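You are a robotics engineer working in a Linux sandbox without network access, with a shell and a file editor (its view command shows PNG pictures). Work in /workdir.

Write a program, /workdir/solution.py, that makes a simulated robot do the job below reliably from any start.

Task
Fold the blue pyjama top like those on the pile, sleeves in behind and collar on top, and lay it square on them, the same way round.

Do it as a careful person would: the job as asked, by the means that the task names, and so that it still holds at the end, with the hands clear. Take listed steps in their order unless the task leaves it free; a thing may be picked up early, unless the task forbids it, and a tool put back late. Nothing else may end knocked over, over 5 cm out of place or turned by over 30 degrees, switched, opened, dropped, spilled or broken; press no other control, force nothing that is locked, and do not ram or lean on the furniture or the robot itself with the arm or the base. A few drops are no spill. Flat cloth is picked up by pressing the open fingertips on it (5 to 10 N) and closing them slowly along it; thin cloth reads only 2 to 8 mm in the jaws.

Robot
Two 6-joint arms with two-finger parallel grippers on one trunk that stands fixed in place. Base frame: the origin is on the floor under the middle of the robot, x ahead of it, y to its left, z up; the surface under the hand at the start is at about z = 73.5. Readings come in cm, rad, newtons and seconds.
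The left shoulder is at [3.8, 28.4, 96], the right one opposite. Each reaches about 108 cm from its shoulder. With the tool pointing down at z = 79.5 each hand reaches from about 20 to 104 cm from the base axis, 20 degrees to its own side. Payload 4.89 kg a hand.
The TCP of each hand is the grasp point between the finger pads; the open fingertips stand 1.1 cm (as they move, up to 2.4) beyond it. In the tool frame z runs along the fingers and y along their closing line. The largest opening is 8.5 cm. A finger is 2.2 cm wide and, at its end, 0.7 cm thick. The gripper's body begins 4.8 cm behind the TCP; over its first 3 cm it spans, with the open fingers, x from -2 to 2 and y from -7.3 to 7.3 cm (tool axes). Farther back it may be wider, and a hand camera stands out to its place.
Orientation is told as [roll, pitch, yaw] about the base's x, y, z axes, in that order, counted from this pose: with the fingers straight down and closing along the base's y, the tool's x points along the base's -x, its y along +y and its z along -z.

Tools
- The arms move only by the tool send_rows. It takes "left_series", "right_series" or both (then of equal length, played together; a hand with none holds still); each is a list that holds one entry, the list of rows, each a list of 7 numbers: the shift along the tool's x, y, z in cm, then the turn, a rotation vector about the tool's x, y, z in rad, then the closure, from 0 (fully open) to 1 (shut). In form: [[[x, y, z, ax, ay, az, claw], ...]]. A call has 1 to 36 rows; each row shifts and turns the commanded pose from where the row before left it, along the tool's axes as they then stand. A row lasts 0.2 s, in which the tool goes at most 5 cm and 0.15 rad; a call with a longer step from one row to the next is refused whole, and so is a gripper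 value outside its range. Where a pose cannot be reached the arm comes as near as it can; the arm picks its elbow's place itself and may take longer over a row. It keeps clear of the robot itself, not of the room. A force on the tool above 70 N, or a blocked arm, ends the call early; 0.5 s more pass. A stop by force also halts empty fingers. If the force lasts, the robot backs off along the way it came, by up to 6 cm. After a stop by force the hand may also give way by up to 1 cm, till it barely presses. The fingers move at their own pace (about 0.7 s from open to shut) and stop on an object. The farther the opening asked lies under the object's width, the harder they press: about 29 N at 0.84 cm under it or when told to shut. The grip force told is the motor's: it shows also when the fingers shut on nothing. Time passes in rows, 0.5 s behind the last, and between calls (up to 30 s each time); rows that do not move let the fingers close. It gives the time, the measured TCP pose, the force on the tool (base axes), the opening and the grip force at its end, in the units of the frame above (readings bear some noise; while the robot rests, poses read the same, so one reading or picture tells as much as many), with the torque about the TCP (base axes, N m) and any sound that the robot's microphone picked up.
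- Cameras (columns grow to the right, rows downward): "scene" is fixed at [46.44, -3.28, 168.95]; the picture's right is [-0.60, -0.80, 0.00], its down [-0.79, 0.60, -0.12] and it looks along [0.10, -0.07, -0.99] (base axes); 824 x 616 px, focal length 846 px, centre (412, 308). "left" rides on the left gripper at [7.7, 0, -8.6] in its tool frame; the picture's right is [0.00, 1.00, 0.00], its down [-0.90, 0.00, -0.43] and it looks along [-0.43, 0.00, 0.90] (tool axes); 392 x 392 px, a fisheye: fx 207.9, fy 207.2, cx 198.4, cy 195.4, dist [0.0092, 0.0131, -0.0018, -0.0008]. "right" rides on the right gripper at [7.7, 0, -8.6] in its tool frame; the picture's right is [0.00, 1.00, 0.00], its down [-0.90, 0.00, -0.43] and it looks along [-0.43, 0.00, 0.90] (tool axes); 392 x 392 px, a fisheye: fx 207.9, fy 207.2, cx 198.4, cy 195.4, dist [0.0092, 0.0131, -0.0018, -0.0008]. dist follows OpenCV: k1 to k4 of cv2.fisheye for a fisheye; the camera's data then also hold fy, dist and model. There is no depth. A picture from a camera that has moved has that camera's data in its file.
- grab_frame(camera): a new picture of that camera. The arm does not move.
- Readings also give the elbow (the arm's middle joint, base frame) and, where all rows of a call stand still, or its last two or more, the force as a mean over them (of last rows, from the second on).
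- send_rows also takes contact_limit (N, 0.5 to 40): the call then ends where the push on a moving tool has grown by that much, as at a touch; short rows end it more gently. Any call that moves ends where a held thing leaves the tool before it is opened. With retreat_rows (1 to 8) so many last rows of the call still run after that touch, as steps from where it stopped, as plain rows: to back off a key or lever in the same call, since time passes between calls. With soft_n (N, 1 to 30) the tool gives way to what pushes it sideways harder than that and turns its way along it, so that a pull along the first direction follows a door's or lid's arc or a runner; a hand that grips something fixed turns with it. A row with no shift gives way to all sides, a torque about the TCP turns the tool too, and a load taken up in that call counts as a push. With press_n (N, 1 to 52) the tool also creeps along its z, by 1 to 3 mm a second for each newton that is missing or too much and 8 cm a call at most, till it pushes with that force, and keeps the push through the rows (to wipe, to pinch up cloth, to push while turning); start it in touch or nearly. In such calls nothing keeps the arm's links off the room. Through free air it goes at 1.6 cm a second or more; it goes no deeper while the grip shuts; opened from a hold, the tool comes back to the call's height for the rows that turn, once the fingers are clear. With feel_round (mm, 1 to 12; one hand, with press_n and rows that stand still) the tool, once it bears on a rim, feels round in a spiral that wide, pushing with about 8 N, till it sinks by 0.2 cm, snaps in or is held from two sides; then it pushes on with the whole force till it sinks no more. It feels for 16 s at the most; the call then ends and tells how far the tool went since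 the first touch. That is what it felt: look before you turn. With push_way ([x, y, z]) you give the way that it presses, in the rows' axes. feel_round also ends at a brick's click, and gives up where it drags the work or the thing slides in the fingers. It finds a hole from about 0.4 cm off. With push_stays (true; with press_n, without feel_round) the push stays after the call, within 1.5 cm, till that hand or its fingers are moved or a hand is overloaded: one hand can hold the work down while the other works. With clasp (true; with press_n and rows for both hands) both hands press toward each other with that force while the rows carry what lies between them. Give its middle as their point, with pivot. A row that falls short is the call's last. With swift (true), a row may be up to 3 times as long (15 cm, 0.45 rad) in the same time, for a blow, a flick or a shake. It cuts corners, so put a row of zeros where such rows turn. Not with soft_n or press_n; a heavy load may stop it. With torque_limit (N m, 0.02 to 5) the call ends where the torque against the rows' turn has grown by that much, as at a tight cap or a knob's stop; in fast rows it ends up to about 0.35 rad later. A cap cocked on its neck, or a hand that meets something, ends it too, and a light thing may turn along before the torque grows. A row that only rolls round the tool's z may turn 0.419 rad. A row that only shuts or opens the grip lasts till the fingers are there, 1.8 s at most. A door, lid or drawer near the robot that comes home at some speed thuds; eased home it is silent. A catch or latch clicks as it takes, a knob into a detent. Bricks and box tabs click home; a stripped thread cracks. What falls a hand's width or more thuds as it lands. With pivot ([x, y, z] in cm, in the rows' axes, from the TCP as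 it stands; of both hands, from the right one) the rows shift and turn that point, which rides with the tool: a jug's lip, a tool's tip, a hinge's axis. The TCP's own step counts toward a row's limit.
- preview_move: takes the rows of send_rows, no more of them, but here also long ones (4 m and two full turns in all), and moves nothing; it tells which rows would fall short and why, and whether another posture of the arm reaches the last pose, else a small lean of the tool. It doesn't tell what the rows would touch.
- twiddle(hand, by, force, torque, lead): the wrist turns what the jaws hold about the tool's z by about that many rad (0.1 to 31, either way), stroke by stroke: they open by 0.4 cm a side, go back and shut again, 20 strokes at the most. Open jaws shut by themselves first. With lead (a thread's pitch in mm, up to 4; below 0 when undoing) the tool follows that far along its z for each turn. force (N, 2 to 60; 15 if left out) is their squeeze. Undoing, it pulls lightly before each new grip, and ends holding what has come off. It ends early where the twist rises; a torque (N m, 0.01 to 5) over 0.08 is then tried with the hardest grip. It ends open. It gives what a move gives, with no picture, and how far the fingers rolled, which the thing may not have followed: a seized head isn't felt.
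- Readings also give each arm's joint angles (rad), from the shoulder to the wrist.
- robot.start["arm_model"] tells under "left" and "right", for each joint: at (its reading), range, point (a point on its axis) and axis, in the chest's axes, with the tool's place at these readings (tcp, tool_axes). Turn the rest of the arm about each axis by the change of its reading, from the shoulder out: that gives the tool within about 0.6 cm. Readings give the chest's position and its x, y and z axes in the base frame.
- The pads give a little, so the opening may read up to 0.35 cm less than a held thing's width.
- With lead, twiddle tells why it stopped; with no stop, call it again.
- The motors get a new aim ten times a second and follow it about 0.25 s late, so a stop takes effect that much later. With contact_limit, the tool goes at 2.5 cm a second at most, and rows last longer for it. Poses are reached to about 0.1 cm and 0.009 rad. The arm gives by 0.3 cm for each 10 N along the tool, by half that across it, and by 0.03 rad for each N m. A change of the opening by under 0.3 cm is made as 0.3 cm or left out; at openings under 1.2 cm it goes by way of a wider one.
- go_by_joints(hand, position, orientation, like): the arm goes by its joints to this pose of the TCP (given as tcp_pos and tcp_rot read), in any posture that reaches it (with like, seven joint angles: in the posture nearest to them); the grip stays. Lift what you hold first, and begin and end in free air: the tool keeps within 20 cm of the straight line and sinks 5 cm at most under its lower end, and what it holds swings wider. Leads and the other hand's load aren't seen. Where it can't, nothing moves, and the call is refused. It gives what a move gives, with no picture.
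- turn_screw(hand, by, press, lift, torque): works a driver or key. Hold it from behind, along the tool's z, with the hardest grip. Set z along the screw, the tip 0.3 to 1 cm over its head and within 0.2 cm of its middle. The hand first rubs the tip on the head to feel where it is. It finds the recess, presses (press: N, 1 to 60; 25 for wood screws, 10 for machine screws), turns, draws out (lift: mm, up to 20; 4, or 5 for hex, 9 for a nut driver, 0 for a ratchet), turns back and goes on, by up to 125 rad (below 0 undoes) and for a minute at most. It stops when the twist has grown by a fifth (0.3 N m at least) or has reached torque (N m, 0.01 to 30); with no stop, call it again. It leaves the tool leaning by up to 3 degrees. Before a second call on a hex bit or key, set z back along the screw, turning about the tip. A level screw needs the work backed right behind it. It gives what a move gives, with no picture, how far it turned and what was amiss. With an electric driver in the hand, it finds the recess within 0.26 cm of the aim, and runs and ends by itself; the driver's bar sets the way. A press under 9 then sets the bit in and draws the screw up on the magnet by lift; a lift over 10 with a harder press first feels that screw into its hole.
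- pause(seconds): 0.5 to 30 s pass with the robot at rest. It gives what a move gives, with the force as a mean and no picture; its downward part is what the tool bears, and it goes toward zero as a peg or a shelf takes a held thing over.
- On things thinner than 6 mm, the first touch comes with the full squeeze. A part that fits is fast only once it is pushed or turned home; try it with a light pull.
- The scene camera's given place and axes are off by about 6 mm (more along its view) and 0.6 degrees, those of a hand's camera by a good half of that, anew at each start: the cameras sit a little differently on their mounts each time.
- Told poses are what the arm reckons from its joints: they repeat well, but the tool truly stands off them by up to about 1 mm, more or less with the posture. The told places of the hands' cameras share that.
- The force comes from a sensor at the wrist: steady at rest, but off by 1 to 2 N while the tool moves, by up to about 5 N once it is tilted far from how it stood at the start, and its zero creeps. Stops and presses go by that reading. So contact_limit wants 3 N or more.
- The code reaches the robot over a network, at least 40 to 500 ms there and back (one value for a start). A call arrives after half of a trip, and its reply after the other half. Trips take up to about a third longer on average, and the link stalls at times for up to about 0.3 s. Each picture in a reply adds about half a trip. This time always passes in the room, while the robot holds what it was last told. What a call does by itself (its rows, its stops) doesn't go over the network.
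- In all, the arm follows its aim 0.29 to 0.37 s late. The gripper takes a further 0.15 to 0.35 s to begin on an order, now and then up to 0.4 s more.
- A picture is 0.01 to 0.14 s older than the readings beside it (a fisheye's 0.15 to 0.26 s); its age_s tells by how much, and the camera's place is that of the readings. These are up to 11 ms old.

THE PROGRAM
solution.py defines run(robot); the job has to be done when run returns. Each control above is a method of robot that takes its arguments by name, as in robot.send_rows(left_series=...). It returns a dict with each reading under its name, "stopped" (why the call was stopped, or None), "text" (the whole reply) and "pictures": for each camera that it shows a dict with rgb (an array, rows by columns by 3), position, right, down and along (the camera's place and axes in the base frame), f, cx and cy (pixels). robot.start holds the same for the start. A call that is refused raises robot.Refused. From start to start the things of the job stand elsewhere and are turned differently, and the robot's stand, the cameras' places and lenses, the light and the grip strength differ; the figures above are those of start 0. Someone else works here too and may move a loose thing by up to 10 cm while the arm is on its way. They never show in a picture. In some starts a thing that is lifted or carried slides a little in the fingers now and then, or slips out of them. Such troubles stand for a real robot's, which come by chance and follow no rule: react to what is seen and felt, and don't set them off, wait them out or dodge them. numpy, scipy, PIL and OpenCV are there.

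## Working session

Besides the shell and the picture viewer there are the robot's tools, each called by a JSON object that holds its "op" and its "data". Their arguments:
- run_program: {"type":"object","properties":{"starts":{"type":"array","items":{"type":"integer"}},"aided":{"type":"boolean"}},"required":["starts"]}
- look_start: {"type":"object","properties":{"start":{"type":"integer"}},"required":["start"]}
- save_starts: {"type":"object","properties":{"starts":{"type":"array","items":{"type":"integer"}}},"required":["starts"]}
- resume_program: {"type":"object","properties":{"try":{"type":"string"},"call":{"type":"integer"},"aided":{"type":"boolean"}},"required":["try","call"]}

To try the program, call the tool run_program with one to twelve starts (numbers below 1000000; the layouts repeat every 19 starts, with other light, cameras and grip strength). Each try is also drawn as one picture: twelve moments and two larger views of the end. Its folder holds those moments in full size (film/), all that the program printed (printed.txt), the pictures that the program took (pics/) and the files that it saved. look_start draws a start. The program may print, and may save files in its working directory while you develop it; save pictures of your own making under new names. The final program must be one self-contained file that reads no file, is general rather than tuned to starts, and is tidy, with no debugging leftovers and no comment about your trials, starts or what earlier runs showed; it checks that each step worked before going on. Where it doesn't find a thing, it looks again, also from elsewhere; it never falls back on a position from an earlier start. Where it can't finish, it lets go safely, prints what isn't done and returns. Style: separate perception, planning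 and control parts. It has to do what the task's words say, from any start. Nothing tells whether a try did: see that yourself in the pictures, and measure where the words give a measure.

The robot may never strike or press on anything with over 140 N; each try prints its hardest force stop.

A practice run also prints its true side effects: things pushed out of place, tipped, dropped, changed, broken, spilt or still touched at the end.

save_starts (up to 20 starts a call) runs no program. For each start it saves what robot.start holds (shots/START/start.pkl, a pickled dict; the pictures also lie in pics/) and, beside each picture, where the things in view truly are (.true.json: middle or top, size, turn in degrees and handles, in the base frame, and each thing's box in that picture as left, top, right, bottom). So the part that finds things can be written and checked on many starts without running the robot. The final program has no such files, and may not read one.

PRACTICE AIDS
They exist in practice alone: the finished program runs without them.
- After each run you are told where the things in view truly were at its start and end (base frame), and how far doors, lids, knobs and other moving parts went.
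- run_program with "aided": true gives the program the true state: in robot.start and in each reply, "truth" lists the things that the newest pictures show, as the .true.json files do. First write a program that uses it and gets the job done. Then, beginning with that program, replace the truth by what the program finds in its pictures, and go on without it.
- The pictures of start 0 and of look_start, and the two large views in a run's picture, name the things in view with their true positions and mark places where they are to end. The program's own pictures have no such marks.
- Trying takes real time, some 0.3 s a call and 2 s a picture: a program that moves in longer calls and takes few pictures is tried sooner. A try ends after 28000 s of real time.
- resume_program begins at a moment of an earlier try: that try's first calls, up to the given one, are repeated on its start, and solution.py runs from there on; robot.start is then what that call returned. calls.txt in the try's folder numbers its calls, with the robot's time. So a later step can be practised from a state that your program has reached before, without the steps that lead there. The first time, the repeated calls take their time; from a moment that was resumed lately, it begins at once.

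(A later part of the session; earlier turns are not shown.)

```bash
cd /workdir/dev; cat d_ctl.py; cat x_stuck.py; cat fin.sh
```

```text
# --------------------------------------------------------------------------- control

class Arms:
    """Moves both hands along poses, and pinches, carries and lets go of cloth."""

    PRESS = 7.0     # newtons with which the fingertips bear on the cloth
    BUMP = 20.0     # newtons that tell of something in a hand's way

    def __init__(self, robot, room):
        self.robot, self.room = robot, room
        self.reading, self.bumps = robot.start, 0
        self.mount = {hand: None for hand in HANDS}
        self.aim = {hand: pose((0, 0), 0, gap=min(self.opening(hand), JAW)) for hand in HANDS}
        self.aim = {hand: self.measured(hand) for hand in HANDS}

    def measured(self, hand):
        axes = Rotation.from_euler("xyz", self.reading[hand + "_tcp_rot"]).as_matrix()
        lean = unit(axes[:2, 2]) * np.arccos(np.clip(axes[2, 2], -1, 1))
        upright = Rotation.from_rotvec([lean[1], -lean[0], 0]).as_matrix() @ axes
        yaw = self.aim[hand][3] + wrap(heading(upright[:2, 0]) - self.aim[hand][3])
        place = self.reading[hand + "_tcp_pos"]
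        return pose(place, place[2], yaw, lean, self.aim[hand][6])

    def opening(self, hand):
        return float(self.reading[hand + "_finger_gap"])

    def force(self, hand):
        return np.array(self.reading.get(hand + "_mean force", self.reading[hand + "_force"]), float)

    def holds(self, hands):
        return all(0.1 < self.opening(hand) < 2.5 for hand in hands)

    def bumped(self, hands):
        return "force" in str(self.reading["stopped"]) or any(np.linalg.norm(self.force(hand)) > self.BUMP for hand in hands)

    def picture(self, hand):
        self.last_frame = self.robot.grab_frame(camera=hand)  #DEV
        return Camera(self.last_frame["pictures"][hand], self.mount[hand])  #DEV
        return Camera(self.robot.grab_frame(camera=hand)["pictures"][hand], self.mount[hand])

    def _send(self, rows, **options):
        """Plays rows of poses in one call and tells whether the hands got to the last ones."""
        series = {}
        for hand, poses in rows.items():
            chain = np.vstack([self.aim[hand], poses])
            axes = tool_axes(chain)
            shifts = np.einsum("nij,ni->nj", axes[:-1], np.diff(chain[:, :3], axis=0))
            turns = Rotation.from_matrix(axes[:-1].transpose(0, 2, 1) @ axes[1:]).as_rotvec()
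            closure = np.clip(1 - chain[1:, 6:] / JAW, 0, 1)
            series[hand + "_series"] = [np.hstack([shifts, turns, closure]).tolist()]
        self.reading = self.robot.send_rows(**series, **options)
        arrived = not self.reading["stopped"]
        for hand, poses in rows.items():
            self.aim[hand] = poses[-1].copy()
            actual = self.measured(hand)
            there = distance(actual[:3], poses[-1][:3]) < 0.8 and distance(actual[3:6], poses[-1][3:6]) < 0.1
            arrived &= there
            if not there or self.reading["stopped"] or options or self.force(hand)[2] < 3:
                self.aim[hand] = actual
        LOG(self, rows, arrived, options)  #DEV
        return arrived

    def follow(self, paths, step=4.8, settle=0, **options):
        """Moves the given hands through their lists of poses; tells whether they got to the end."""
        rows = densify({hand: [self.aim[hand]] + list(path) for hand, path in paths.items()}, step)
        rows = {hand: np.vstack([r] + [r[-1]] * settle) for hand, r in rows.items()}
        count = len(next(iter(rows.values())))
        return all(self._send({hand: r[i:i + 36] for hand, r in rows.items()}, **options) for i in range(0, count, 36))

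    def _route(self, goals):
        """Paths to the goals over everything on the table; where need be, one hand waits or goes aside."""
        lifted, above = ({h: self.room.eased(h, changed(p[h], z=max(p[h][2], TABLE_Z + 15))) for h in HANDS}
                         for p in (self.aim, goals))
        stages = {"n": lifted, "g": above, "p": PARKED}
        best = None
        for route in ("", "gn", "ng", "pn pg", "np gp", "pp", "pn pp pg", "np pp gp", "pn pp gp", "np pp pg"):
            paths = {h: [lifted[h]] + [stages[stop[k]][h] for stop in route.split()] + [above[h]]
                     for k, h in enumerate(HANDS)}
            margin = self.room.margin(paths)
            if best is None or margin > best[0] + 0.3:
                best = margin, paths
            if margin > 0.5:
                break
        return {hand: best[1][hand] + [goals[hand]] for hand in HANDS}

    def travel(self, goals, settle=0):
        """Takes empty hands to their goals; a hand with none is parked."""
        goals = {**PARKED, **goals}
        if not (self.follow(self._route(goals), settle=settle) or self.follow(self._route(goals), settle=settle)):
            raise Missed("an arm did not get to its place")

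    def park(self):
        self.follow(self._route(PARKED))

    def hover(self, plan):
        """Brings the open fingers over their grips."""
        self.travel({hand: self._raised(hand, self._opened(*part), 7.0) for hand, part in plan.items()}, settle=1)

    @staticmethod
    def _opened(grip, poses):
        return changed(poses[0], xy=poses[0][:2] - grip.closing * grip.sweep, gap=grip.opening)

    def _raised(self, hand, start, by):
        return self.room.eased(hand, changed(start, z=start[2] + by))

    def _press(self, starts):
        """Lowers the fingertips on the cloth at these poses and bears on it."""
        self.follow({hand: [changed(start, z=min(start[2] + 5.5, self.aim[hand][2])), start]
                     for hand, start in starts.items()}, contact_limit=10.0)
        if any(self.aim[hand][2] > start[2] + 3.0 for hand, start in starts.items()):
            self.let_go()
            raise OutOfReach("something is in the fingers' way")
        for _ in range(3):
            self._send({hand: np.array([self.aim[hand]] * 3) for hand in starts}, press_n=self.PRESS)
            if min(self.force(hand)[2] for hand in starts) > 4.0:
                break

    def slide(self, plan):
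        """Bears on the cloth and takes it along by the grips' sweeps, without closing the fingers."""
        self._press({hand: self._opened(*part) for hand, part in plan.items()})
        self.follow({hand: [changed(self.aim[hand], xy=self.aim[hand][:2] + grip.closing * grip.sweep)]
                     for hand, (grip, _) in plan.items()}, step=0.6, settle=2, press_n=self.PRESS)
        self.follow({hand: [changed(self.aim[hand], z=self.aim[hand][2] + 4)] for hand in plan})

    def pinch(self, plan):
        """Presses the open fingertips on the cloth and closes them along it; an empty hand tries farther in."""
        starts = {hand: self._opened(*part) for hand, part in plan.items()}
        empty = list(plan)
        for _ in range(3):
            self._press({hand: starts[hand] for hand in empty})
            rows = {}
            for hand in empty:
                grip, start = plan[hand][0], self.aim[hand]
                shut = changed(start, xy=start[:2] + grip.closing * grip.sweep, gap=0.0)
                rows[hand] = np.array([(start + shut) / 2 if grip.sweep else start, shut])
            self._send(rows, press_n=self.PRESS)
            empty = [hand for hand in empty if not self.holds([hand])]
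            if not empty:
                return
            self.follow({hand: [changed(self.aim[hand], z=self.aim[hand][2] + 2)] for hand in empty})
            for hand in empty:
                starts[hand][:2] += 0.7 * plan[hand][0].closing
            self.follow({hand: [changed(starts[hand], z=starts[hand][2] + 2)] for hand in empty}, settle=2)
        self.let_go()
        raise Missed("the fingers did not take up the cloth")

    def back_off(self, hands):
        """Lifts the hands after a bump; the job is given up if that keeps happening."""
        print("A hand met something in its way.")
        self.follow({hand: [self._raised(hand, self.aim[hand], 3.0)] for hand in hands})
        self.bumps += 1
        if self.bumps > 2:
            raise Trouble("the hands keep meeting something")

    def carry(self, paths, step=4.0):
        """Takes the cloth along the paths, from their second poses on; tells whether all hands still hold it.

        If one hand loses the cloth early, the other takes it back; if late, the other goes on. At a bump both stop.
        """
        lead = max(paths)
        paths = {hand: [changed(path[0], z=path[0][2] + 1.0)] + list(path[1:]) for hand, path in paths.items()}
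        ahead = list(range(1, len(paths[lead])))
        for _ in range(4):
            if self.follow({hand: [changed(path[i], gap=0.0) for i in ahead] for hand, path in paths.items()}, step):
                break
            if self.bumped(paths):
                self.back_off(paths)
                break
            if not any(self.holds([hand]) for hand in paths):
                break
            nearest = min(ahead, key=lambda i: distance(paths[lead][i][:3], self.aim[lead][:3]))
            if not self.holds(paths) and 0 < nearest < 0.4 * len(paths[lead]):
                ahead = list(range(nearest - 1, -1, -1))
            else:
                ahead = ahead[ahead.index(nearest) + 1:] or ahead[-1:]
        return self.holds(paths)

    def stretch(self):
        """Moves the hands apart till the cloth between them is taut; returns how far apart they then are."""
        apart = unit((self.aim["left"] - self.aim["right"])[:2])
        ways = {"left": apart / 2, "right": -apart / 2}
        for _ in range(14):
            width = distance(self.aim["left"][:2], self.aim["right"][:2])
            pull = (self.force("right") - self.force("left"))[:2] @ apart / 2
            if pull > 2.2 or width > 46.0 or not self.holds(HANDS):
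                break
            step = 3.6 if pull < 0.9 and width < 34.0 else 2.6 if pull < 1.0 else 1.3
            self.follow({hand: [self.room.eased(hand, changed(p, xy=p[:2] + step * ways[hand]))]
                         for hand, p in self.aim.items()})
        return distance(self.aim["left"][:2], self.aim["right"][:2])

    def release(self, paths, opening=1.8):
        """Opens the fingers a little and draws them off the cloth, on along the way that they came."""
        opened, clear = {}, {}
        for hand, path in paths.items():
            now, onward = self.aim[hand], unit(path[-1][:2] - path[-2][:2])
            opened[hand] = changed(now, xy=now[:2] + onward * opening / 3, gap=opening)
            clear[hand] = changed(opened[hand], xy=opened[hand][:2] + onward)
            clear[hand][:3] -= 3.5 * tool_axes(now)[:, 2]
            if not self.room.fits(hand, clear[hand]):
                opened[hand], clear[hand] = changed(now, gap=opening), changed(now, z=now[2] + 3.5, gap=opening)
        self.follow({hand: [p] for hand, p in opened.items()}, settle=1)
        self.follow({hand: [p] for hand, p in clear.items()}, step=2.0)

    def let_go(self):
        """Lowers whatever a hand still holds, opens the fingers and lifts them clear."""
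        for hand in HANDS:
            if self.holds([hand]) and self.aim[hand][6] == 0 and self.aim[hand][2] > TOUCH_Z + 8:
                self.follow({hand: [self.room.eased(hand, changed(self.aim[hand], z=TOUCH_Z + 8))]})
        self.follow({hand: [changed(p, gap=max(p[6], 3.0))] for hand, p in self.aim.items()}, settle=2)
        self.follow({hand: [self._raised(hand, p, excess(TOUCH_Z + 8 - p[2]))] for hand, p in self.aim.items()})

# ---- stuck arms experiment
def TEXT(tag, r): builtins.print("##", tag, [l for l in r["text"].split("\n") if not l.startswith(("left_", "right_", "chest", "time"))], file=_LOG, flush=True)
def ROWS(A, rows):
    series = {}
    for hand, poses in rows.items():
        chain = np.vstack([A.aim[hand], poses]); axes = tool_axes(chain)
        shifts = np.einsum("nij,ni->nj", axes[:-1], np.diff(chain[:, :3], axis=0))
        turns = Rotation.from_matrix(axes[:-1].transpose(0, 2, 1) @ axes[1:]).as_rotvec()
        series[hand + "_series"] = [np.hstack([shifts, turns, np.clip(1 - chain[1:, 6:] / JAW, 0, 1)]).tolist()]
    return series
def run(robot):
    job = Job(robot); A, room = job.arms, job.room
    T = Table.__new__(Table); T.right = -120; T.things = []
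    T.near, T.far, T.left = (28.7, 98.5, 18.0) if START == 216 else (39., 108.8, 2.8); room.furnish(T)
    send = A._send
    def _send(rows, **o):
        ok = send(rows, **o)
        if not ok: TEXT("send", A.reading)
        return ok
    A._send = _send
    def P(x, y, z, yaw, lx, ly, g): return pose((x, y), z, yaw, (lx, ly), g)
    def preview(tag, paths):
        rows = densify({h: [A.aim[h]] + list(p) for h, p in paths.items()})
        r = robot.preview_move(**ROWS(A, {h: v[:36] for h, v in rows.items()})); builtins.print("PREVIEW", tag, r["text"] if isinstance(r, dict) else r, file=_LOG, flush=True)
    try:
        if START == 216:
            A.travel({"left": P(46, -20, 95, -1.72, -0.5, 0.3, 0.4), "right": P(45, -35, 95, 1.43, -0.2, 0.35, 0.4)})
            A.follow({"left": [P(37.89, -18.73, 78.5, -1.72, -0.65, 0.38, 0.4), P(37.3, -18.61, 78.5, -1.72, -0.65, 0.38, 1.8), P(34.25, -17.21, 80.23, -1.72, -0.65, 0.38, 1.8)],
                      "right": [P(36.52, -33.63, 78.5, 1.43, -0.25, 0.43, 0.4), P(35.95, -33.43, 78.5, 1.43, -0.25, 0.43, 1.8), P(34.18, -31.63, 80.91, 1.43, -0.25, 0.43, 1.8)]})
            goals = {**PARKED, "right": P(42.63, -26.91, 103.5, 0, 0, 0, JAW)}
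        else:
            A.travel({"right": P(65, -19.5, 113.5, 0, 0, 0, JAW)})
            goals = {"left": P(42.15, -8.8, 83.17, -0.02, 0, 0.09, 3.2), "right": P(70.72, -1.2, 83.22, -0.02, -0.25, 0, 3.2)}
        route = A._route(goals); print("ROUTE", route, room.margin(route), "from here", room.margin({h: [A.aim[h]] + route[h] for h in HANDS}))
        A.travel(goals)
        print("ARRIVED")
    except Missed:
        print("STUCK", A.aim, room.margin({h: [A.aim[h]] * 2 for h in HANDS}))
        for h in HANDS:
            p = A.aim[h]; s = 1 if h == "left" else -1
            for tag, q in dict(up=changed(p, z=p[2] + 6), ahead=changed(p, xy=p[:2] + (6, 0)), back=changed(p, xy=p[:2] - (4, 0)), out=changed(p, xy=p[:2] + (0, 6 * s)), upright=changed(p, lean=UPRIGHT), shut=changed(p, z=p[2] + 3, gap=0)).items():
                preview(h + " " + tag, {h: [q]})
#!/bin/bash
cd /workdir/dev; cat a_geom.py b_see.py c_plan.py d_ctl.py e_job.py | grep -v '#DEV' > /workdir/solution.py; python3 -m py_compile /workdir/solution.py && echo built final
python3 -m pyflakes /workdir/solution.py 2>/dev/null; awk 'length>128' /workdir/solution.py | wc -l; wc -l /workdir/solution.py
```

```bash
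cd /workdir; cp sol_029.py solution.py; cd dev; cat a_geom.py; cat c_plan.py
```

```text
"""Folds a pyjama top like those on its pile and lays it on them.

Lengths are in cm and angles in rad, in the robot's base frame.
"""
import itertools

import cv2
import numpy as np
from scipy import ndimage, optimize
from scipy.spatial import ConvexHull
from scipy.spatial.transform import Rotation

HANDS = ("left", "right")
TABLE_Z = 73.5
TIP = 2.4                   # how far the shut fingertips stand beyond the TCP
JAW = 8.5                   # largest opening
TOUCH_Z = TABLE_Z + TIP     # height of the TCP with the shut fingertips on the table
UPRIGHT = np.zeros(2)       # no lean of the wrist

# Half the outline of the top as it lies flat: (from the hem toward the collar, from the middle line).
PATTERN = np.array([(0, 15.3), (25, 15.8), (25, 19.8), (32.3, 23.6), (37.5, 15.8), (41, 7), (42.7, 5.2), (41.9, 0)])
PATTERN = np.vstack([PATTERN, PATTERN[-2::-1] * [1, -1]])
TOP_LENGTH, BODY_WIDTH = PATTERN[:, 0].max(), 2 * PATTERN[0, 1]


class Trouble(Exception):
    """A step did not work out."""


class Missed(Trouble):
    """The cloth was not taken up, so the step can be tried again."""


class Spoilt(Trouble):
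    """The cloth slipped or came to lie badly, so it has to be spread anew."""


class OutOfReach(Spoilt):
    """The cloth lies where the arms cannot do the next step."""


class Hidden(Spoilt):
    """The loose top is nowhere to be seen on the table."""


# --------------------------------------------------------------------------- geometry

def unit(v):
    return np.asarray(v, float) / max(np.linalg.norm(v), 1e-9)


def perp(v):
    return np.array([-v[1], v[0]])


def heading(v):
    return float(np.arctan2(v[1], v[0]))


def direction(angle):
    return np.array([np.cos(angle), np.sin(angle)])


def wrap(angle):
    return (angle + np.pi) % (2 * np.pi) - np.pi


def distance(a, b):
    return float(np.linalg.norm(np.asarray(a, float) - b))


def excess(value):
    return np.maximum(value, 0.0)


def rim(polygon, pieces=6):
    """Points along the sides of a polygon."""
    share = np.arange(pieces)[:, None, None] / pieces
    return (polygon * (1 - share) + np.roll(polygon, 1, axis=0) * share).reshape(-1, 2)


def pose(xy, z, yaw=0.0, lean=UPRIGHT, gap=0.0):
    """A hand's pose: place, yaw, the way and angle that its wrist leans, and its opening."""
    return np.array([xy[0], xy[1], z, yaw, lean[0], lean[1], gap], float)


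PARKED = {"left": pose((38.0, 40.0), TABLE_Z + 40, gap=JAW), "right": pose((38.0, -40.0), TABLE_Z + 40, gap=JAW)}


def changed(p, xy=None, z=None, yaw=None, lean=None, gap=None):
    q = np.array(p, float)
    for where, value in ((slice(0, 2), xy), (2, z), (3, yaw), (slice(4, 6), lean), (6, gap)):
        if value is not None:
            q[where] = value
    return q


def tool_axes(poses):
    """The tool's axes as matrix columns, for one pose or for rows of poses."""
    p = np.asarray(poses, float)
    zero = np.zeros_like(p[..., 0])
    lean = Rotation.from_rotvec(np.stack([-p[..., 5], p[..., 4], zero], -1))
    spin = Rotation.from_rotvec(np.stack([zero, zero, p[..., 3]], -1))
    return (lean * spin).as_matrix() * [-1.0, 1.0, -1.0]


def densify(paths, step=4.8, turn=0.14):
    """Cuts the hands' equally long lists of poses into short steps, without the first poses."""
    rows = {hand: [] for hand in paths}
    for i in range(1, len(next(iter(paths.values())))):
        count = 1
        for path in paths.values():
            d = path[i] - path[i - 1]
            swing = np.hypot(d[3], np.hypot(d[4], d[5])) * 1.04
            count = max(count, int(np.ceil(np.linalg.norm(d[:3]) / step)), int(np.ceil(swing / turn)))
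        for hand, path in paths.items():
            rows[hand] += [path[i - 1] + (path[i] - path[i - 1]) * (k + 1) / count for k in range(count)]
    return {hand: np.array(r) for hand, r in rows.items()}


def hull(points):
    return points[ConvexHull(points).vertices]


class Frame:
    """Axes on the table: `up` runs from a garment's hem to its collar, `across` to the left of that."""

    def __init__(self, origin, up):
        self.origin, self.up = np.array(origin[:2], float), unit(up)
        self.across = perp(self.up)

    def at(self, along, across=0.0):
        return self.origin + np.multiply.outer(along, self.up) + np.multiply.outer(across, self.across)

    def of(self, xy):
        return (np.asarray(xy)[..., :2] - self.origin) @ np.array([self.up, self.across]).T

    def rectangle(self, length, width):
        return self.at(np.array([0, 0, length, length]), np.array([-1, 1, 1, -1]) * width / 2)


class Block:
    """An upright obstacle on a convex ground plan."""

    def __init__(self, polygon, top):
        self.sides, self.top = ConvexHull(polygon).equations, top

    def beside(self, xy):
        return (xy @ self.sides[:, :2].T + self.sides[:, 2]).max(-1)

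    def gap(self, points):
        out, over = self.beside(points[..., :2]), points[..., 2] - self.top
        return np.hypot(excess(out), excess(over)) - excess(-np.maximum(out, over))


class Camera:
    """One picture with its pinhole or fisheye model; `mount` corrects its place, its aim and its focal length."""

    def __init__(self, data, mount=None):
        self.data = data
        self.rgb = np.asarray(data["rgb"])
        self.pos = np.array(data["position"], float)
        self.axes = np.array([data["right"], data["down"], data["along"]], float).T
        self.focal = np.array([data["f"], data.get("fy", data["f"])], float)
        if mount is not None:
            self.pos = self.pos + self.axes @ mount[:3]
            self.axes = self.axes @ Rotation.from_rotvec(mount[3:6]).as_matrix()
            self.focal *= 1 + mount[6]
        self.centre = np.array([data["cx"], data["cy"]], float) - 0.5
        self.dist = np.array(data["dist"], float) if data.get("model") == "fisheye" else None

    def _bend(self, angle):
        a2, k = np.minimum(angle, 1.5) ** 2, self.dist
        return 1 + a2 * (k[0] + a2 * (k[1] + a2 * (k[2] + a2 * k[3])))

    def project(self, points):
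        q = (np.asarray(points, float) - self.pos) @ self.axes
        if self.dist is None:
            return q[..., :2] / np.maximum(q[..., 2:], 1e-3) * self.focal + self.centre
        radius = np.maximum(np.hypot(q[..., 0], q[..., 1]), 1e-9)
        angle = np.arctan2(radius, q[..., 2])
        return q[..., :2] * (angle * self._bend(angle) / radius)[..., None] * self.focal + self.centre

    def on_plane(self, pixels, z):
        m = (np.asarray(pixels, float) - self.centre) / self.focal
        if self.dist is None:
            ray = np.concatenate([m, np.ones_like(m[..., :1])], -1)
        else:
            bent = angle = np.maximum(np.linalg.norm(m, axis=-1), 1e-9)
            for _ in range(8):
                angle = bent / self._bend(angle)
            ray = np.concatenate([m * (np.sin(angle) / bent)[..., None], np.cos(angle)[..., None]], -1)
        ray = ray @ self.axes.T
        return self.pos + ray * ((z - self.pos[2]) / ray[..., 2])[..., None]


class ArmModel:
    """Where an arm's links lie for given poses of its hand, with the elbow up."""

    RADII = np.array([6.5, 7.5, 4.8, 4.3, 4.3, 4.3, 2.4, 1.4, 2.6])
    FINGERS = 7

    def __init__(self, start, hand):
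        model = start["arm_model"][hand]
        origin = np.array(start["chest position"], float)
        joints, axes = np.array(model["point"], float) + origin, np.array(model["axis"], float)
        side = axes[1]
        self.base = joints[0]
        self.upper, self.fore = (np.linalg.norm(v - (v @ side) * side)
                                 for v in (joints[3] - joints[0], joints[4] - joints[3]))
        self.offsets = [(joints[i] - joints[0]) @ side for i in (1, 3, 5)]
        self.link = abs((joints[6] - joints[5]) @ axes[5])
        self.tool = abs((np.array(model["tcp"]) + origin - joints[5]) @ axes[6])

    def links(self, poses):
        """Returns the room left in the joints (cm, below 0 if none) and both ends of each link."""
        poses = np.atleast_2d(poses)
        tcp, axes = poses[:, :3], tool_axes(poses)
        x, y, z = axes[..., 0], axes[..., 1], axes[..., 2]
        wrist = tcp - self.tool * z
        v = wrist - self.base
        azimuth = np.arctan2(v[:, 1], v[:, 0]) - np.arcsin(np.clip(self.offsets[2] / np.hypot(v[:, 0], v[:, 1]), -1, 1))
        out = np.stack([np.cos(azimuth), np.sin(azimuth), 0 * azimuth], -1)
        side = np.stack([-out[:, 1], out[:, 0], out[:, 2]], -1)
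        fifth = np.cross(z, side)
        fifth /= np.linalg.norm(fifth, axis=1, keepdims=True)
        knuckle = wrist - self.link * fifth
        ahead, above = ((knuckle - self.base) * out).sum(1), knuckle[:, 2] - self.base[2]
        span = np.hypot(ahead, above)
        rise = np.arctan2(above, ahead) + np.arccos(
            np.clip((span ** 2 + self.upper ** 2 - self.fore ** 2) / (2 * span * self.upper), -1, 1))
        elbow = self.base + self.upper * (np.cos(rise)[:, None] * out + np.sin(rise)[:, None] * [0, 0, 1.0])
        spin = np.arctan2((np.cross(x, fifth) * -z).sum(1), -(x * fifth).sum(1))
        spin = poses[:, 3] - azimuth + wrap(spin - poses[:, 3] + azimuth)
        room = np.min([self.upper + self.fore - 1.2 - span, ahead - 14, np.hypot(v[:, 0], v[:, 1]) - 28.5,
                       25 * (2.85 - np.abs(spin)), 30 * (0.9 - np.abs((z * side).sum(1)))], axis=0)
        inward = side * np.sign(self.offsets[2])
        fore_end = knuckle + side * (self.offsets[1] - self.offsets[2])
        inner, outer = elbow + side * self.offsets[0], elbow + side * self.offsets[1]
        body, tips = (2.3 + poses[:, 6:] / 4) * y, excess(poses[:, 6:] / 2 - 0.3) * y
        ends = [(self.base + side * self.offsets[0], inner), (inner + 2 * inward, outer), (outer, fore_end),
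                (fore_end - 2 * inward, knuckle), (knuckle - 2.5 * fifth, wrist), (wrist - 2.5 * z, tcp - 9 * z),
                (tcp - 6 * z - body, tcp - 6 * z + body), (tcp + z - tips - 0.01 * x, tcp + z + tips),
                (tcp - 10 * z, tcp - 8.8 * z + 8 * x)]
        return room, np.stack([e[0] for e in ends], 1), np.stack([e[1] for e in ends], 1)


def link_gap(one, two):
    """The least distance between two arms' links, for each pair of poses."""
    points = one[1][:, :, None] + (one[2] - one[1])[:, :, None] * np.linspace(0, 1, 9)[:, None]
    along = (two[2] - two[1])[:, None, None]
    v = points[:, :, :, None] - two[1][:, None, None]
    share = np.clip((v * along).sum(-1) / (along * along).sum(-1), 0, 1)
    gaps = np.linalg.norm(v - share[..., None] * along, axis=-1).min(2)
    return (gaps - ArmModel.RADII[:, None] - ArmModel.RADII).min((1, 2))



# --------------------------------------------------------------------------- planning

class Grip:
    """A pinch: the fingers stand `opening` apart round `spot` and close along `closing`.

    The hand follows by `sweep` while they close, so that the finger ahead can stay where it is.
    """

    def __init__(self, spot, closing, opening=3.2, sweep=0.0, lean=UPRIGHT, height=0.0):
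        self.spot, self.closing = np.array(spot[:2], float), unit(closing)
        self.opening, self.sweep, self.lean, self.height = opening, sweep, np.array(lean, float), height
        self.held = self.spot + self.closing * sweep

    def twisted(self, angle):
        return Grip(self.spot, direction(heading(self.closing) + angle), self.opening, self.sweep, self.lean, self.height)

    def way_point(self):
        return self.held, TOUCH_Z + 0.2 + self.height, 0.0, self.lean


class Stroke:
    """A grip and the way points after it: (xy, z, turn since the pinch, the lean that suits the cloth best)."""

    def __init__(self, grip, way):
        self.grip, self.way = grip, way


def shortage(room):
    """A cost that is nil with 3 cm of room or more, and steep with none."""
    return 0.04 * excess(3.0 - room) ** 2 + 30.0 * excess(0.5 - room)


class Room:
    """Checks poses against the arms' reach, each other and the furniture, and picks hands and leans."""

    LEANS = np.array([[0.0, 0.0]] + [r * direction(a) for r, n in ((0.25, 8), (0.5, 12), (0.75, 12))
                                     for a in np.arange(n) * 2 * np.pi / n])
    TILTS = np.array([0.0, 0.15, -0.15, 0.3, -0.3, 0.45, -0.45, 0.6, -0.6])
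    TRUNK = Block(Frame((-20, 0), (1, 0)).rectangle(37, 42), 80.0)

    def __init__(self, start):
        self.arms = {hand: ArmModel(start, hand) for hand in HANDS}
        self.table, self.things, self.surroundings, self.pile = None, [], [], None

    def furnish(self, table):
        """Takes note of the things on the table, and keeps off what may stand behind it and beside its far half."""
        self.table = table
        self.things = [Block(polygon, TABLE_Z + 4.8) for polygon in table.things]
        behind = Frame((table.far + 1, 0), (1, 0)).rectangle(50, 400)
        beside = Frame((table.near + 35, table.left + 52), (1, 0)).rectangle(100, 100)
        self.surroundings = [Block(behind, 300.0), Block(beside, TABLE_Z + 40)]

    def _free(self, hand, poses):
        room, tails, heads = links = self.arms[hand].links(poses)
        points = tails[:, :, None] + (heads - tails)[:, :, None] * np.linspace(0, 1, 5)[:, None]
        over_table = np.delete(points[..., 2].min(2) - TABLE_Z - ArmModel.RADII, ArmModel.FINGERS, axis=1)
        room = np.minimum(room, over_table.min(1) - 1.0)
        for block in [self.TRUNK] + self.things + self.surroundings + ([self.pile.block] if self.pile else []):
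            room = np.minimum(room, (block.gap(points).min(2) - ArmModel.RADII).min(1))
        return room, links

    def margin(self, paths):
        """The least room, in cm, along both hands' lists of poses; below 0 the move cannot be made."""
        rows = densify(paths, step=4.0, turn=0.25)
        (a, one), (b, two) = (self._free(hand, rows[hand]) for hand in HANDS)
        return float(min(a.min(), b.min(), link_gap(one, two).min() - 2.5))

    def fits(self, hand, wish):
        return self._free(hand, wish)[0][0] > 0.5

    def eased(self, hand, wish):
        """The pose itself, or the one with the nearest lean that leaves the arm room."""
        poses = np.array([wish] + [changed(wish, lean=lean) for lean in self.LEANS])
        return poses[np.argmin(((poses - wish) ** 2).sum(1) + shortage(self._free(hand, poses)[0]))]

    def viewpoint(self, hand, spot, height, yaw=0.0, slant=0.0):
        """A pose within reach from which the hand's camera looks down on `spot`, or at it from one side."""
        base = self.arms[hand].base[:2]
        out = spot + 0.12 * height * direction(yaw) - base
        lean = min(0.4, excess(np.linalg.norm(out) - 74.0) / 35)
        place = base + unit(out) * np.clip(np.linalg.norm(out), 34.0, 74.0 + 22 * lean)
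        aside = perp(unit(out))
        return self.eased(hand, pose(place + height * np.sin(slant) * aside, TABLE_Z + height * np.cos(slant), yaw,
                                     slant * aside - lean * unit(out), JAW))

    def _options(self, hand, grip, point, yaw, pinching):
< truncated lines 345-469 >
...) for middle in middles for way in ups]
        yield min(frames, key=lambda frame: room.unfitness(frame, [[(2, 13), (2, -13)], [(44, 13), (44, -13)]])
                  + room.crowding(frame.at(0.0, np.array([13.0, -13.0])), 7.0))


def laying(grips, frame, first, last, drop, widths, squared=False):
    """Strokes that hang the cloth up between two grips at one station and lay it down toward another.

    The first grip ends on the frame's left; `widths` are the hands' distances as it hangs and as it is laid. With
    `squared` the fingers are turned to close along the way; else they turn with the line between them.
    """
    start, end, across = frame.at(first), frame.at(last), frame.across
    way, middle, between = unit(end - start), (grips[0].held + grips[1].held) / 2, grips[0].held - grips[1].held
    swing = wrap(heading(across) - heading(between))
    strokes = []
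    for grip, side in zip(grips, (1, -1)):
        hung, out = np.outer(widths, side * across / 2)
        half = side * direction(heading(between) + swing / 2) * (np.linalg.norm(between) + widths[0]) / 4
        turn = wrap(2 * (heading(way) - heading(grip.closing))) / 2 if squared else swing
        lean = way * (0.0 if squared else 0.3)
        strokes.append(Stroke(grip, [
            (grip.held + 0.15 * (start - middle), TOUCH_Z + 8, 0.0, grip.lean),
            ((middle + start) / 2 + half, TOUCH_Z + 0.7 * drop, turn / 2, UPRIGHT),
            (start - 2 * way + hung, TOUCH_Z + drop + 3, turn, UPRIGHT),
            (start + 3 * way + out, TOUCH_Z + drop - 3, turn, UPRIGHT),
            ((start + end) / 2 + out, TOUCH_Z + 0.42 * drop, turn, 0.6 * lean),
            (end - 5 * way + out, TOUCH_Z + 2.8, turn, lean),
            (end + out, TOUCH_Z + 0.8, turn, lean)]))
    return strokes


def loose_grip(shape, corner):
    """A grip at a loose corner, with the wrist leaning off the heap."""
    _, spot, closing, _ = corner
    return Grip(spot, closing, opening=3.6, lean=0.25 * perp(closing) * np.sign(perp(closing) @ (spot - shape.centre)))


def edge_grip(edge, inward, depth, opening=3.2, height=0.0):
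    """A grip whose inner finger stays `depth` from the edge, while the outer one brings the edge up to it."""
    return Grip(edge + (depth - opening / 2) * inward, inward, opening, opening / 2, -0.09 * inward, height)


def heap_stretch(shape, pair, site, shift):
    """Strokes that hang a heap up by a pair of its corners and lay it down away from the robot."""
    grips = sorted((loose_grip(shape, corner) for corner in pair), key=lambda grip: -grip.spot @ site.across)
    apart = distance(grips[0].held, grips[1].held)
    return laying(grips, site, 2 + shift, 35 + shift, 33, (np.clip(apart, 20.0, 36.0), 41.0), squared=True)


def hem_lift(hem, turn_over, frame):
    """Strokes that hang the top up by the corners of its hem and lay it down in the frame, shoulders first."""
    axes, left, right = hem
    grips = [Grip(corner + 0.9 * axes.up - side * 1.7 * axes.across, axes.up) for corner, side in ((left, 1), (right, -1))]
    return laying(grips[::-1] if turn_over else grips, frame, 42, 1.9, 40, (26.5, 26.5))


def fetch(grip, site):
    """A stroke that lifts the top clear of what it lies on and lays it down across the site."""
    start, end = site.at(20.0, -14.0), site.at(20.0, 18.0)
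    return Stroke(grip, [(grip.held, TOUCH_Z + 15, 0.0, UPRIGHT), (0.7 * grip.held + 0.3 * start, TOUCH_Z + 42, 0.0, UPRIGHT),
                         (start, TOUCH_Z + 40, 0.0, UPRIGHT), (end, TOUCH_Z + 2, 0.0, UPRIGHT)])


def arc(start, end, heights, lean, arch, count, drift=UPRIGHT):
    """Way points of a fold: over an arch, as high as that share of its half span, while the wrist leans ahead."""
    rise = max(arch * distance(start, end) / 2, 2.5)
    return [((start + end) / 2 + (start - end) / 2 * np.cos(np.pi * u) + drift * min(1.0, 2 * u),
             TOUCH_Z + np.interp(u, (0, 1), heights) + rise * np.sin(np.pi * u), 0.0, unit(end - start) * lean * u)
            for u in np.arange(1, count + 1) / count]


def side_stations(table, shape, frame, side):
    """Where one side is taken: near the hem, but over the table, and at the tip of the sleeve."""
    return [max(3.0, table.near + 2.3 - frame.origin[0]), shape.sleeve_tip(frame, side)[0] + 0.3]


def side_grips(shape, frame, side, stations):
    return [edge_grip(shape.edge(frame.at(station), side * frame.across), -side * frame.across, 2.5) for station in stations]


def side_draw(top, side, stations, frame):
    """Strokes that draw the flat top by one side into the frame, which rolls the other sleeve out from under it."""
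    strokes = []
    for grip in side_grips(top.shape, top.frame, side, stations):
        end = frame.at(*top.frame.of(grip.held) + (0.8 + excess(TOP_LENGTH - top.length), 0.0))
        strokes.append(Stroke(grip, [(0.8 * grip.held + 0.2 * end, TOUCH_Z + 1.5, 0.0, grip.lean),
                                     (end, TOUCH_Z + 0.9, 0.0, 3 * grip.lean)]))
    return strokes


def sleeve_lift(top, side):
    """A stroke that lifts one shoulder till its sleeve hangs free, and lays it inward so that the sleeve trails out."""
    frame, inward = top.frame, -side * top.frame.across
    grip = edge_grip(top.shape.edge(frame.at(top.length - 12.0, side * 14.0), frame.up), -frame.up, 1.8)
    return Stroke(grip, [(grip.held + inward, TOUCH_Z + 10.5, 0.0, UPRIGHT),
                         (grip.held + 7.0 * inward, TOUCH_Z + 1.5, 0.0, UPRIGHT)])


def smoothing(top, side):
    """A stroke that presses on a dented shoulder and slides it out, away from the top's middle so as not to turn it."""
    frame = top.frame
    spot = top.shape.edge(frame.at(top.length - 12.0, side * 11.0), frame.up) - 2.4 * frame.up
    grip = Grip(spot, spot - top.shape.centre, 1.5, min(top.dent(side), 1.5) + 1.2)
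    return Stroke(grip, [(grip.held, TOUCH_Z + 4, 0.0, UPRIGHT)])


def side_fold(shape, frame, side, width, stations):
    """Strokes that turn one side in, at these stations, so that it ends half of `width` from the middle line."""
    insets = (1.1, 0.0) if side > 0 else (0.7, -0.3)   # at hem and sleeve: the hem end is to hide under the shoulders
    strokes = []
    for grip in side_grips(shape, frame, side, stations):
        along, across = frame.of(grip.held)
        line = width / 2 - np.interp(along, (3, 32), insets)
        strokes.append(Stroke(grip, arc(grip.held, frame.at(along, side * 2 * line - across), (0.3, 0.9), 0.6, 0.8, 4)))
    return strokes


def shoulders(strip):
    return np.array([strip.shape.edge(strip.frame.at(strip.length / 2, side * (strip.width / 2 - 2.0)), strip.frame.up)
                     for side in (1, -1)])


def cramp(room, strip):
    """How much room the fingers lack between the strip's shoulders and the things behind them."""
    return max([1.5 - block.beside(shoulders(strip)).min() for block in room.things] + [0.0])


def slide_back(room, strip):
    """Strokes that press on both sides of the strip's hem end and slide it till the shoulders have room."""
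    frame, by = strip.frame, min(cramp(room, strip) + 0.6, 4.0)
    station = max(6.0, room.table.near + 3.0 + by - frame.origin[0])
    grips = [Grip(frame.at(station, side * (strip.width / 2 - 2.4)), -frame.up, 1.5, by) for side in (1, -1)]
    return [Stroke(grip, [(grip.held, TOUCH_Z + 4, 0.0, UPRIGHT)]) for grip in grips]


def collar_fold(room, strip, length):
    """Strokes that bring the shoulders over the hem and leave a packet of that length.

    The fingers stand close to the edge, since a longer end beyond them would stay turned back. Where the hem lies
    near the robot or the table's edge, the lifted shoulders first draw the strip away from there.
    """
    frame, strokes = strip.frame, []
    corner, base = frame.at(strip.length - TOP_LENGTH, 2.0 - strip.width / 2), room.arms["right"].base
    arm_room = base[0] + np.sqrt(excess(32.0 ** 2 - (corner[1] - base[1]) ** 2))
    drawn = excess(max(room.table.near + 6.8, 31.8, arm_room) - corner[0])
    inset = min(cramp(room, strip), 1.0)
    for side, edge in zip((1, -1), shoulders(strip)):
        grip = edge_grip(edge, -frame.up, 5.0 + inset, 4.1, height=0.2)
        along, across = frame.of(grip.held)
        start, end = frame.at(np.array([along, 2 * (strip.length - length) - along - 2.6]) + drawn, across)
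        lift = [(place, TOUCH_Z + 10, 0.0, UPRIGHT) for place in (grip.held, start)]
        strokes.append(Stroke(grip, lift + arc(start, end, (0.5, 1.8), 0.7, 0.6, 6, (0.4 * side - 0.3) * frame.across)[1:]))
    print("INSET", round(inset, 1), "drawn %.1f" % drawn)  #DEV
    return strokes


def corner_grip(frame, corner, middle, height):
    """A grip across a corner of a folded top."""
    return Grip(frame.at(*corner), frame.at(middle) - frame.at(*corner), opening=4.5, height=height)


def nudges(packet, frame, goal, pile):
    """Short pulls on the pile, each taking one corner of the packet to its place, the most helpful first."""
    options = []
    for corner in itertools.product((1.6, packet.length - 5.5), np.array([1, -1]) * (packet.width / 2 - 2.0)):
        grip = corner_grip(frame, corner, packet.length / 2, pile.top - TABLE_Z + 0.3)
        gathered = grip.spot - 1.4 * grip.closing
        pull = goal.at(*corner) - gathered
        pull -= excess(pull @ grip.closing) * grip.closing
        turn = pull @ perp(-grip.closing) / 12.0
        up, z = direction(heading(frame.up) + turn), TOUCH_Z + grip.height + 1.0
        miss = packet.miss(Frame(Frame(gathered + pull, up).at(*np.negative(corner)), up), goal)
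        options.append((miss, Stroke(grip, [(grip.spot, z + 0.5, 0.0, UPRIGHT),
                                            (grip.spot + pull - 0.1 * grip.closing, z, turn, UPRIGHT)])))
    print("NUDGE", [(round(m, 1), frame.of(s.grip.spot), goal.of(s.way[-1][0]) - goal.of(s.grip.spot)) for m, s in options])  #DEV
    return [[stroke] for miss, stroke in sorted(options, key=lambda option: option[0]) if miss < packet.miss(frame, goal)]


class Tow:
    """Ways to draw a folded top by a corner of its fold from the table onto the pile.

    It follows the hand like a trailer, the more closely the higher the corner is held.
    """

    GATHER = np.array([1.0, 0.5])   # how far the fingers stop short, for what the pinch has drawn together
    SHEAR = 1.2                     # how far the printed layer shifts toward the held side on the way
    RAISED = 10.5                   # how high over the pile the corner is held, so that the packet does not push it

    def __init__(self, room, packet, goal):
        self.room, self.packet, self.goal = room, packet, goal
        self.corner = np.array([1.6, 2.0 - packet.width / 2])
        self.lever = heading(self.corner - (0.8 * packet.length, 0.205 * packet.width))
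        self.first, self.last = (heading(frame.up) + self.lever for frame in (packet.frame, goal))

    def _track(self, veer, lead_in, lead_out, straight, trim=0.0):
        """The hand's places, heights and ways along a Bezier curve and a line, and the packet's headings."""
        pile, last = self.room.pile, direction(self.last + trim)
        start, end = self.packet.frame.at(*self.corner), self.goal.at(*self.corner + self.GATHER)
        knots = [start, start + lead_in * direction(self.first + veer),
                 end - (straight + lead_out) * last, end - straight * last]
        u = np.linspace(0, 1, 41)[:, None]
        curve = np.vstack([np.hstack([(1 - u) ** 3, 3 * u * (1 - u) ** 2, 3 * u ** 2 * (1 - u), u ** 3]) @ knots, end])
        run = np.r_[0, np.cumsum(np.linalg.norm(np.diff(curve, axis=0), axis=1))]
        to_go = np.linspace(run[-1], 0, int(run[-1]) + 2)
        places = np.column_stack([np.interp(run[-1] - to_go, run, column) for column in curve.T])
        raised = np.maximum(np.interp(pile.block.beside(places), (4, 12), (1, 0)), np.interp(to_go, (42, 52), (1, 0)))
        heights = np.interp(raised, (0, 1), (TOUCH_Z + 1.5, pile.top + TIP + self.RAISED))
        heights = np.minimum(heights, pile.top + TIP + 1.2 + 0.62 * to_go)
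        ways, headings = np.arctan2(*np.gradient(places, axis=0).T[::-1]), [self.first]
        for way, bar in zip(ways[1:], np.interp((heights - TOUCH_Z) ** 2, (0, 215), (21.0, 8.0))):
            headings.append(headings[-1] + np.sin(way - headings[-1]) / bar)
        return places, heights, ways, np.array(headings)

    def _trimmed(self, shape):
        """The track with its last line turned by as much as the packet would lag at the end."""
        return self._track(*shape, trim=wrap(self.last - self._track(*shape)[3][-1]))

    def _cost(self, places, heights, ways, headings):
        """Sharp turns buckle the packet; it should run straight as it climbs the pile, and touch nothing else."""
        room, packet = self.room, self.packet
        outline = rim(Frame((0, 0), (1, 0)).rectangle(packet.length, packet.width), 3) - self.corner
        up = direction(headings - self.lever).T[:, None]
        cloth = places[:, None] + outline[:, :1] * up + outline[:, 1:] * up[..., ::-1] * (-1, 1)
        skew = np.abs(wrap(ways - headings))
        early = room.pile.block.beside(cloth[heights < TOUCH_Z + 6].reshape(-1, 2)).min(initial=9.0)
        span = np.linalg.norm(places - room.arms["right"].base[:2], axis=1)
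        return (2.0 * (excess(skew - 0.85) ** 2).sum() + 0.05 * (skew ** 2).sum() + 4.0 * (skew[-30:] ** 2).sum()
                + 0.02 * (excess(span - 86.0) ** 2 + excess(33.0 - span) ** 2).sum()
                + room.crowding(cloth, 1.0) + room.crowding(places, 5.0) + 0.3 * excess(1.5 - early) ** 2
                + excess(cloth[..., 0].max() + 2.0 - room.table.far) ** 2 + 0.01 * len(places))

    def climbs(self):
        """The best few strokes. The wrist leans ahead, but less so beside a thing, which the fingers' links would brush."""
        shapes = itertools.product((0.0, -0.3, -0.6, -0.9, -1.2), (12, 22, 34, 46), (8, 14, 22, 32), (20, 26, 32, 40))
        grip = corner_grip(self.packet.frame, self.corner, self.packet.length / 2, 0.3)
        for track in sorted(map(self._trimmed, shapes), key=lambda track: self._cost(*track))[:12]:
            places, heights, _, headings = track
            print("TOW cost %.2f n %d" % (self._cost(*track), len(places)), np.degrees(wrap(headings[::-1][0:56:7] - self.last)), "lever %.1f" % np.degrees(wrap(self.lever + np.pi)), "trim %.1f" % np.degrees(wrap(track[2][-1] - self.last)))  #DEV
            self.dev = track; pickle.dump((track, self.first, self.last, self.lever, self.room.pile.plan), open("tow.pkl", "wb"))  #DEV
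            picks = np.linspace(0, len(places) - 1, len(places) // 6 + 2).astype(int)[1:]
            leans = np.interp([self.room.clearance(places[i]) for i in picks], (7.0, 11.0), (0.25, 0.6))
            yield [Stroke(grip, [(places[i], heights[i], headings[i] - self.first, lean * direction(headings[i]))
                                 for i, lean in zip(picks, leans)])]
```

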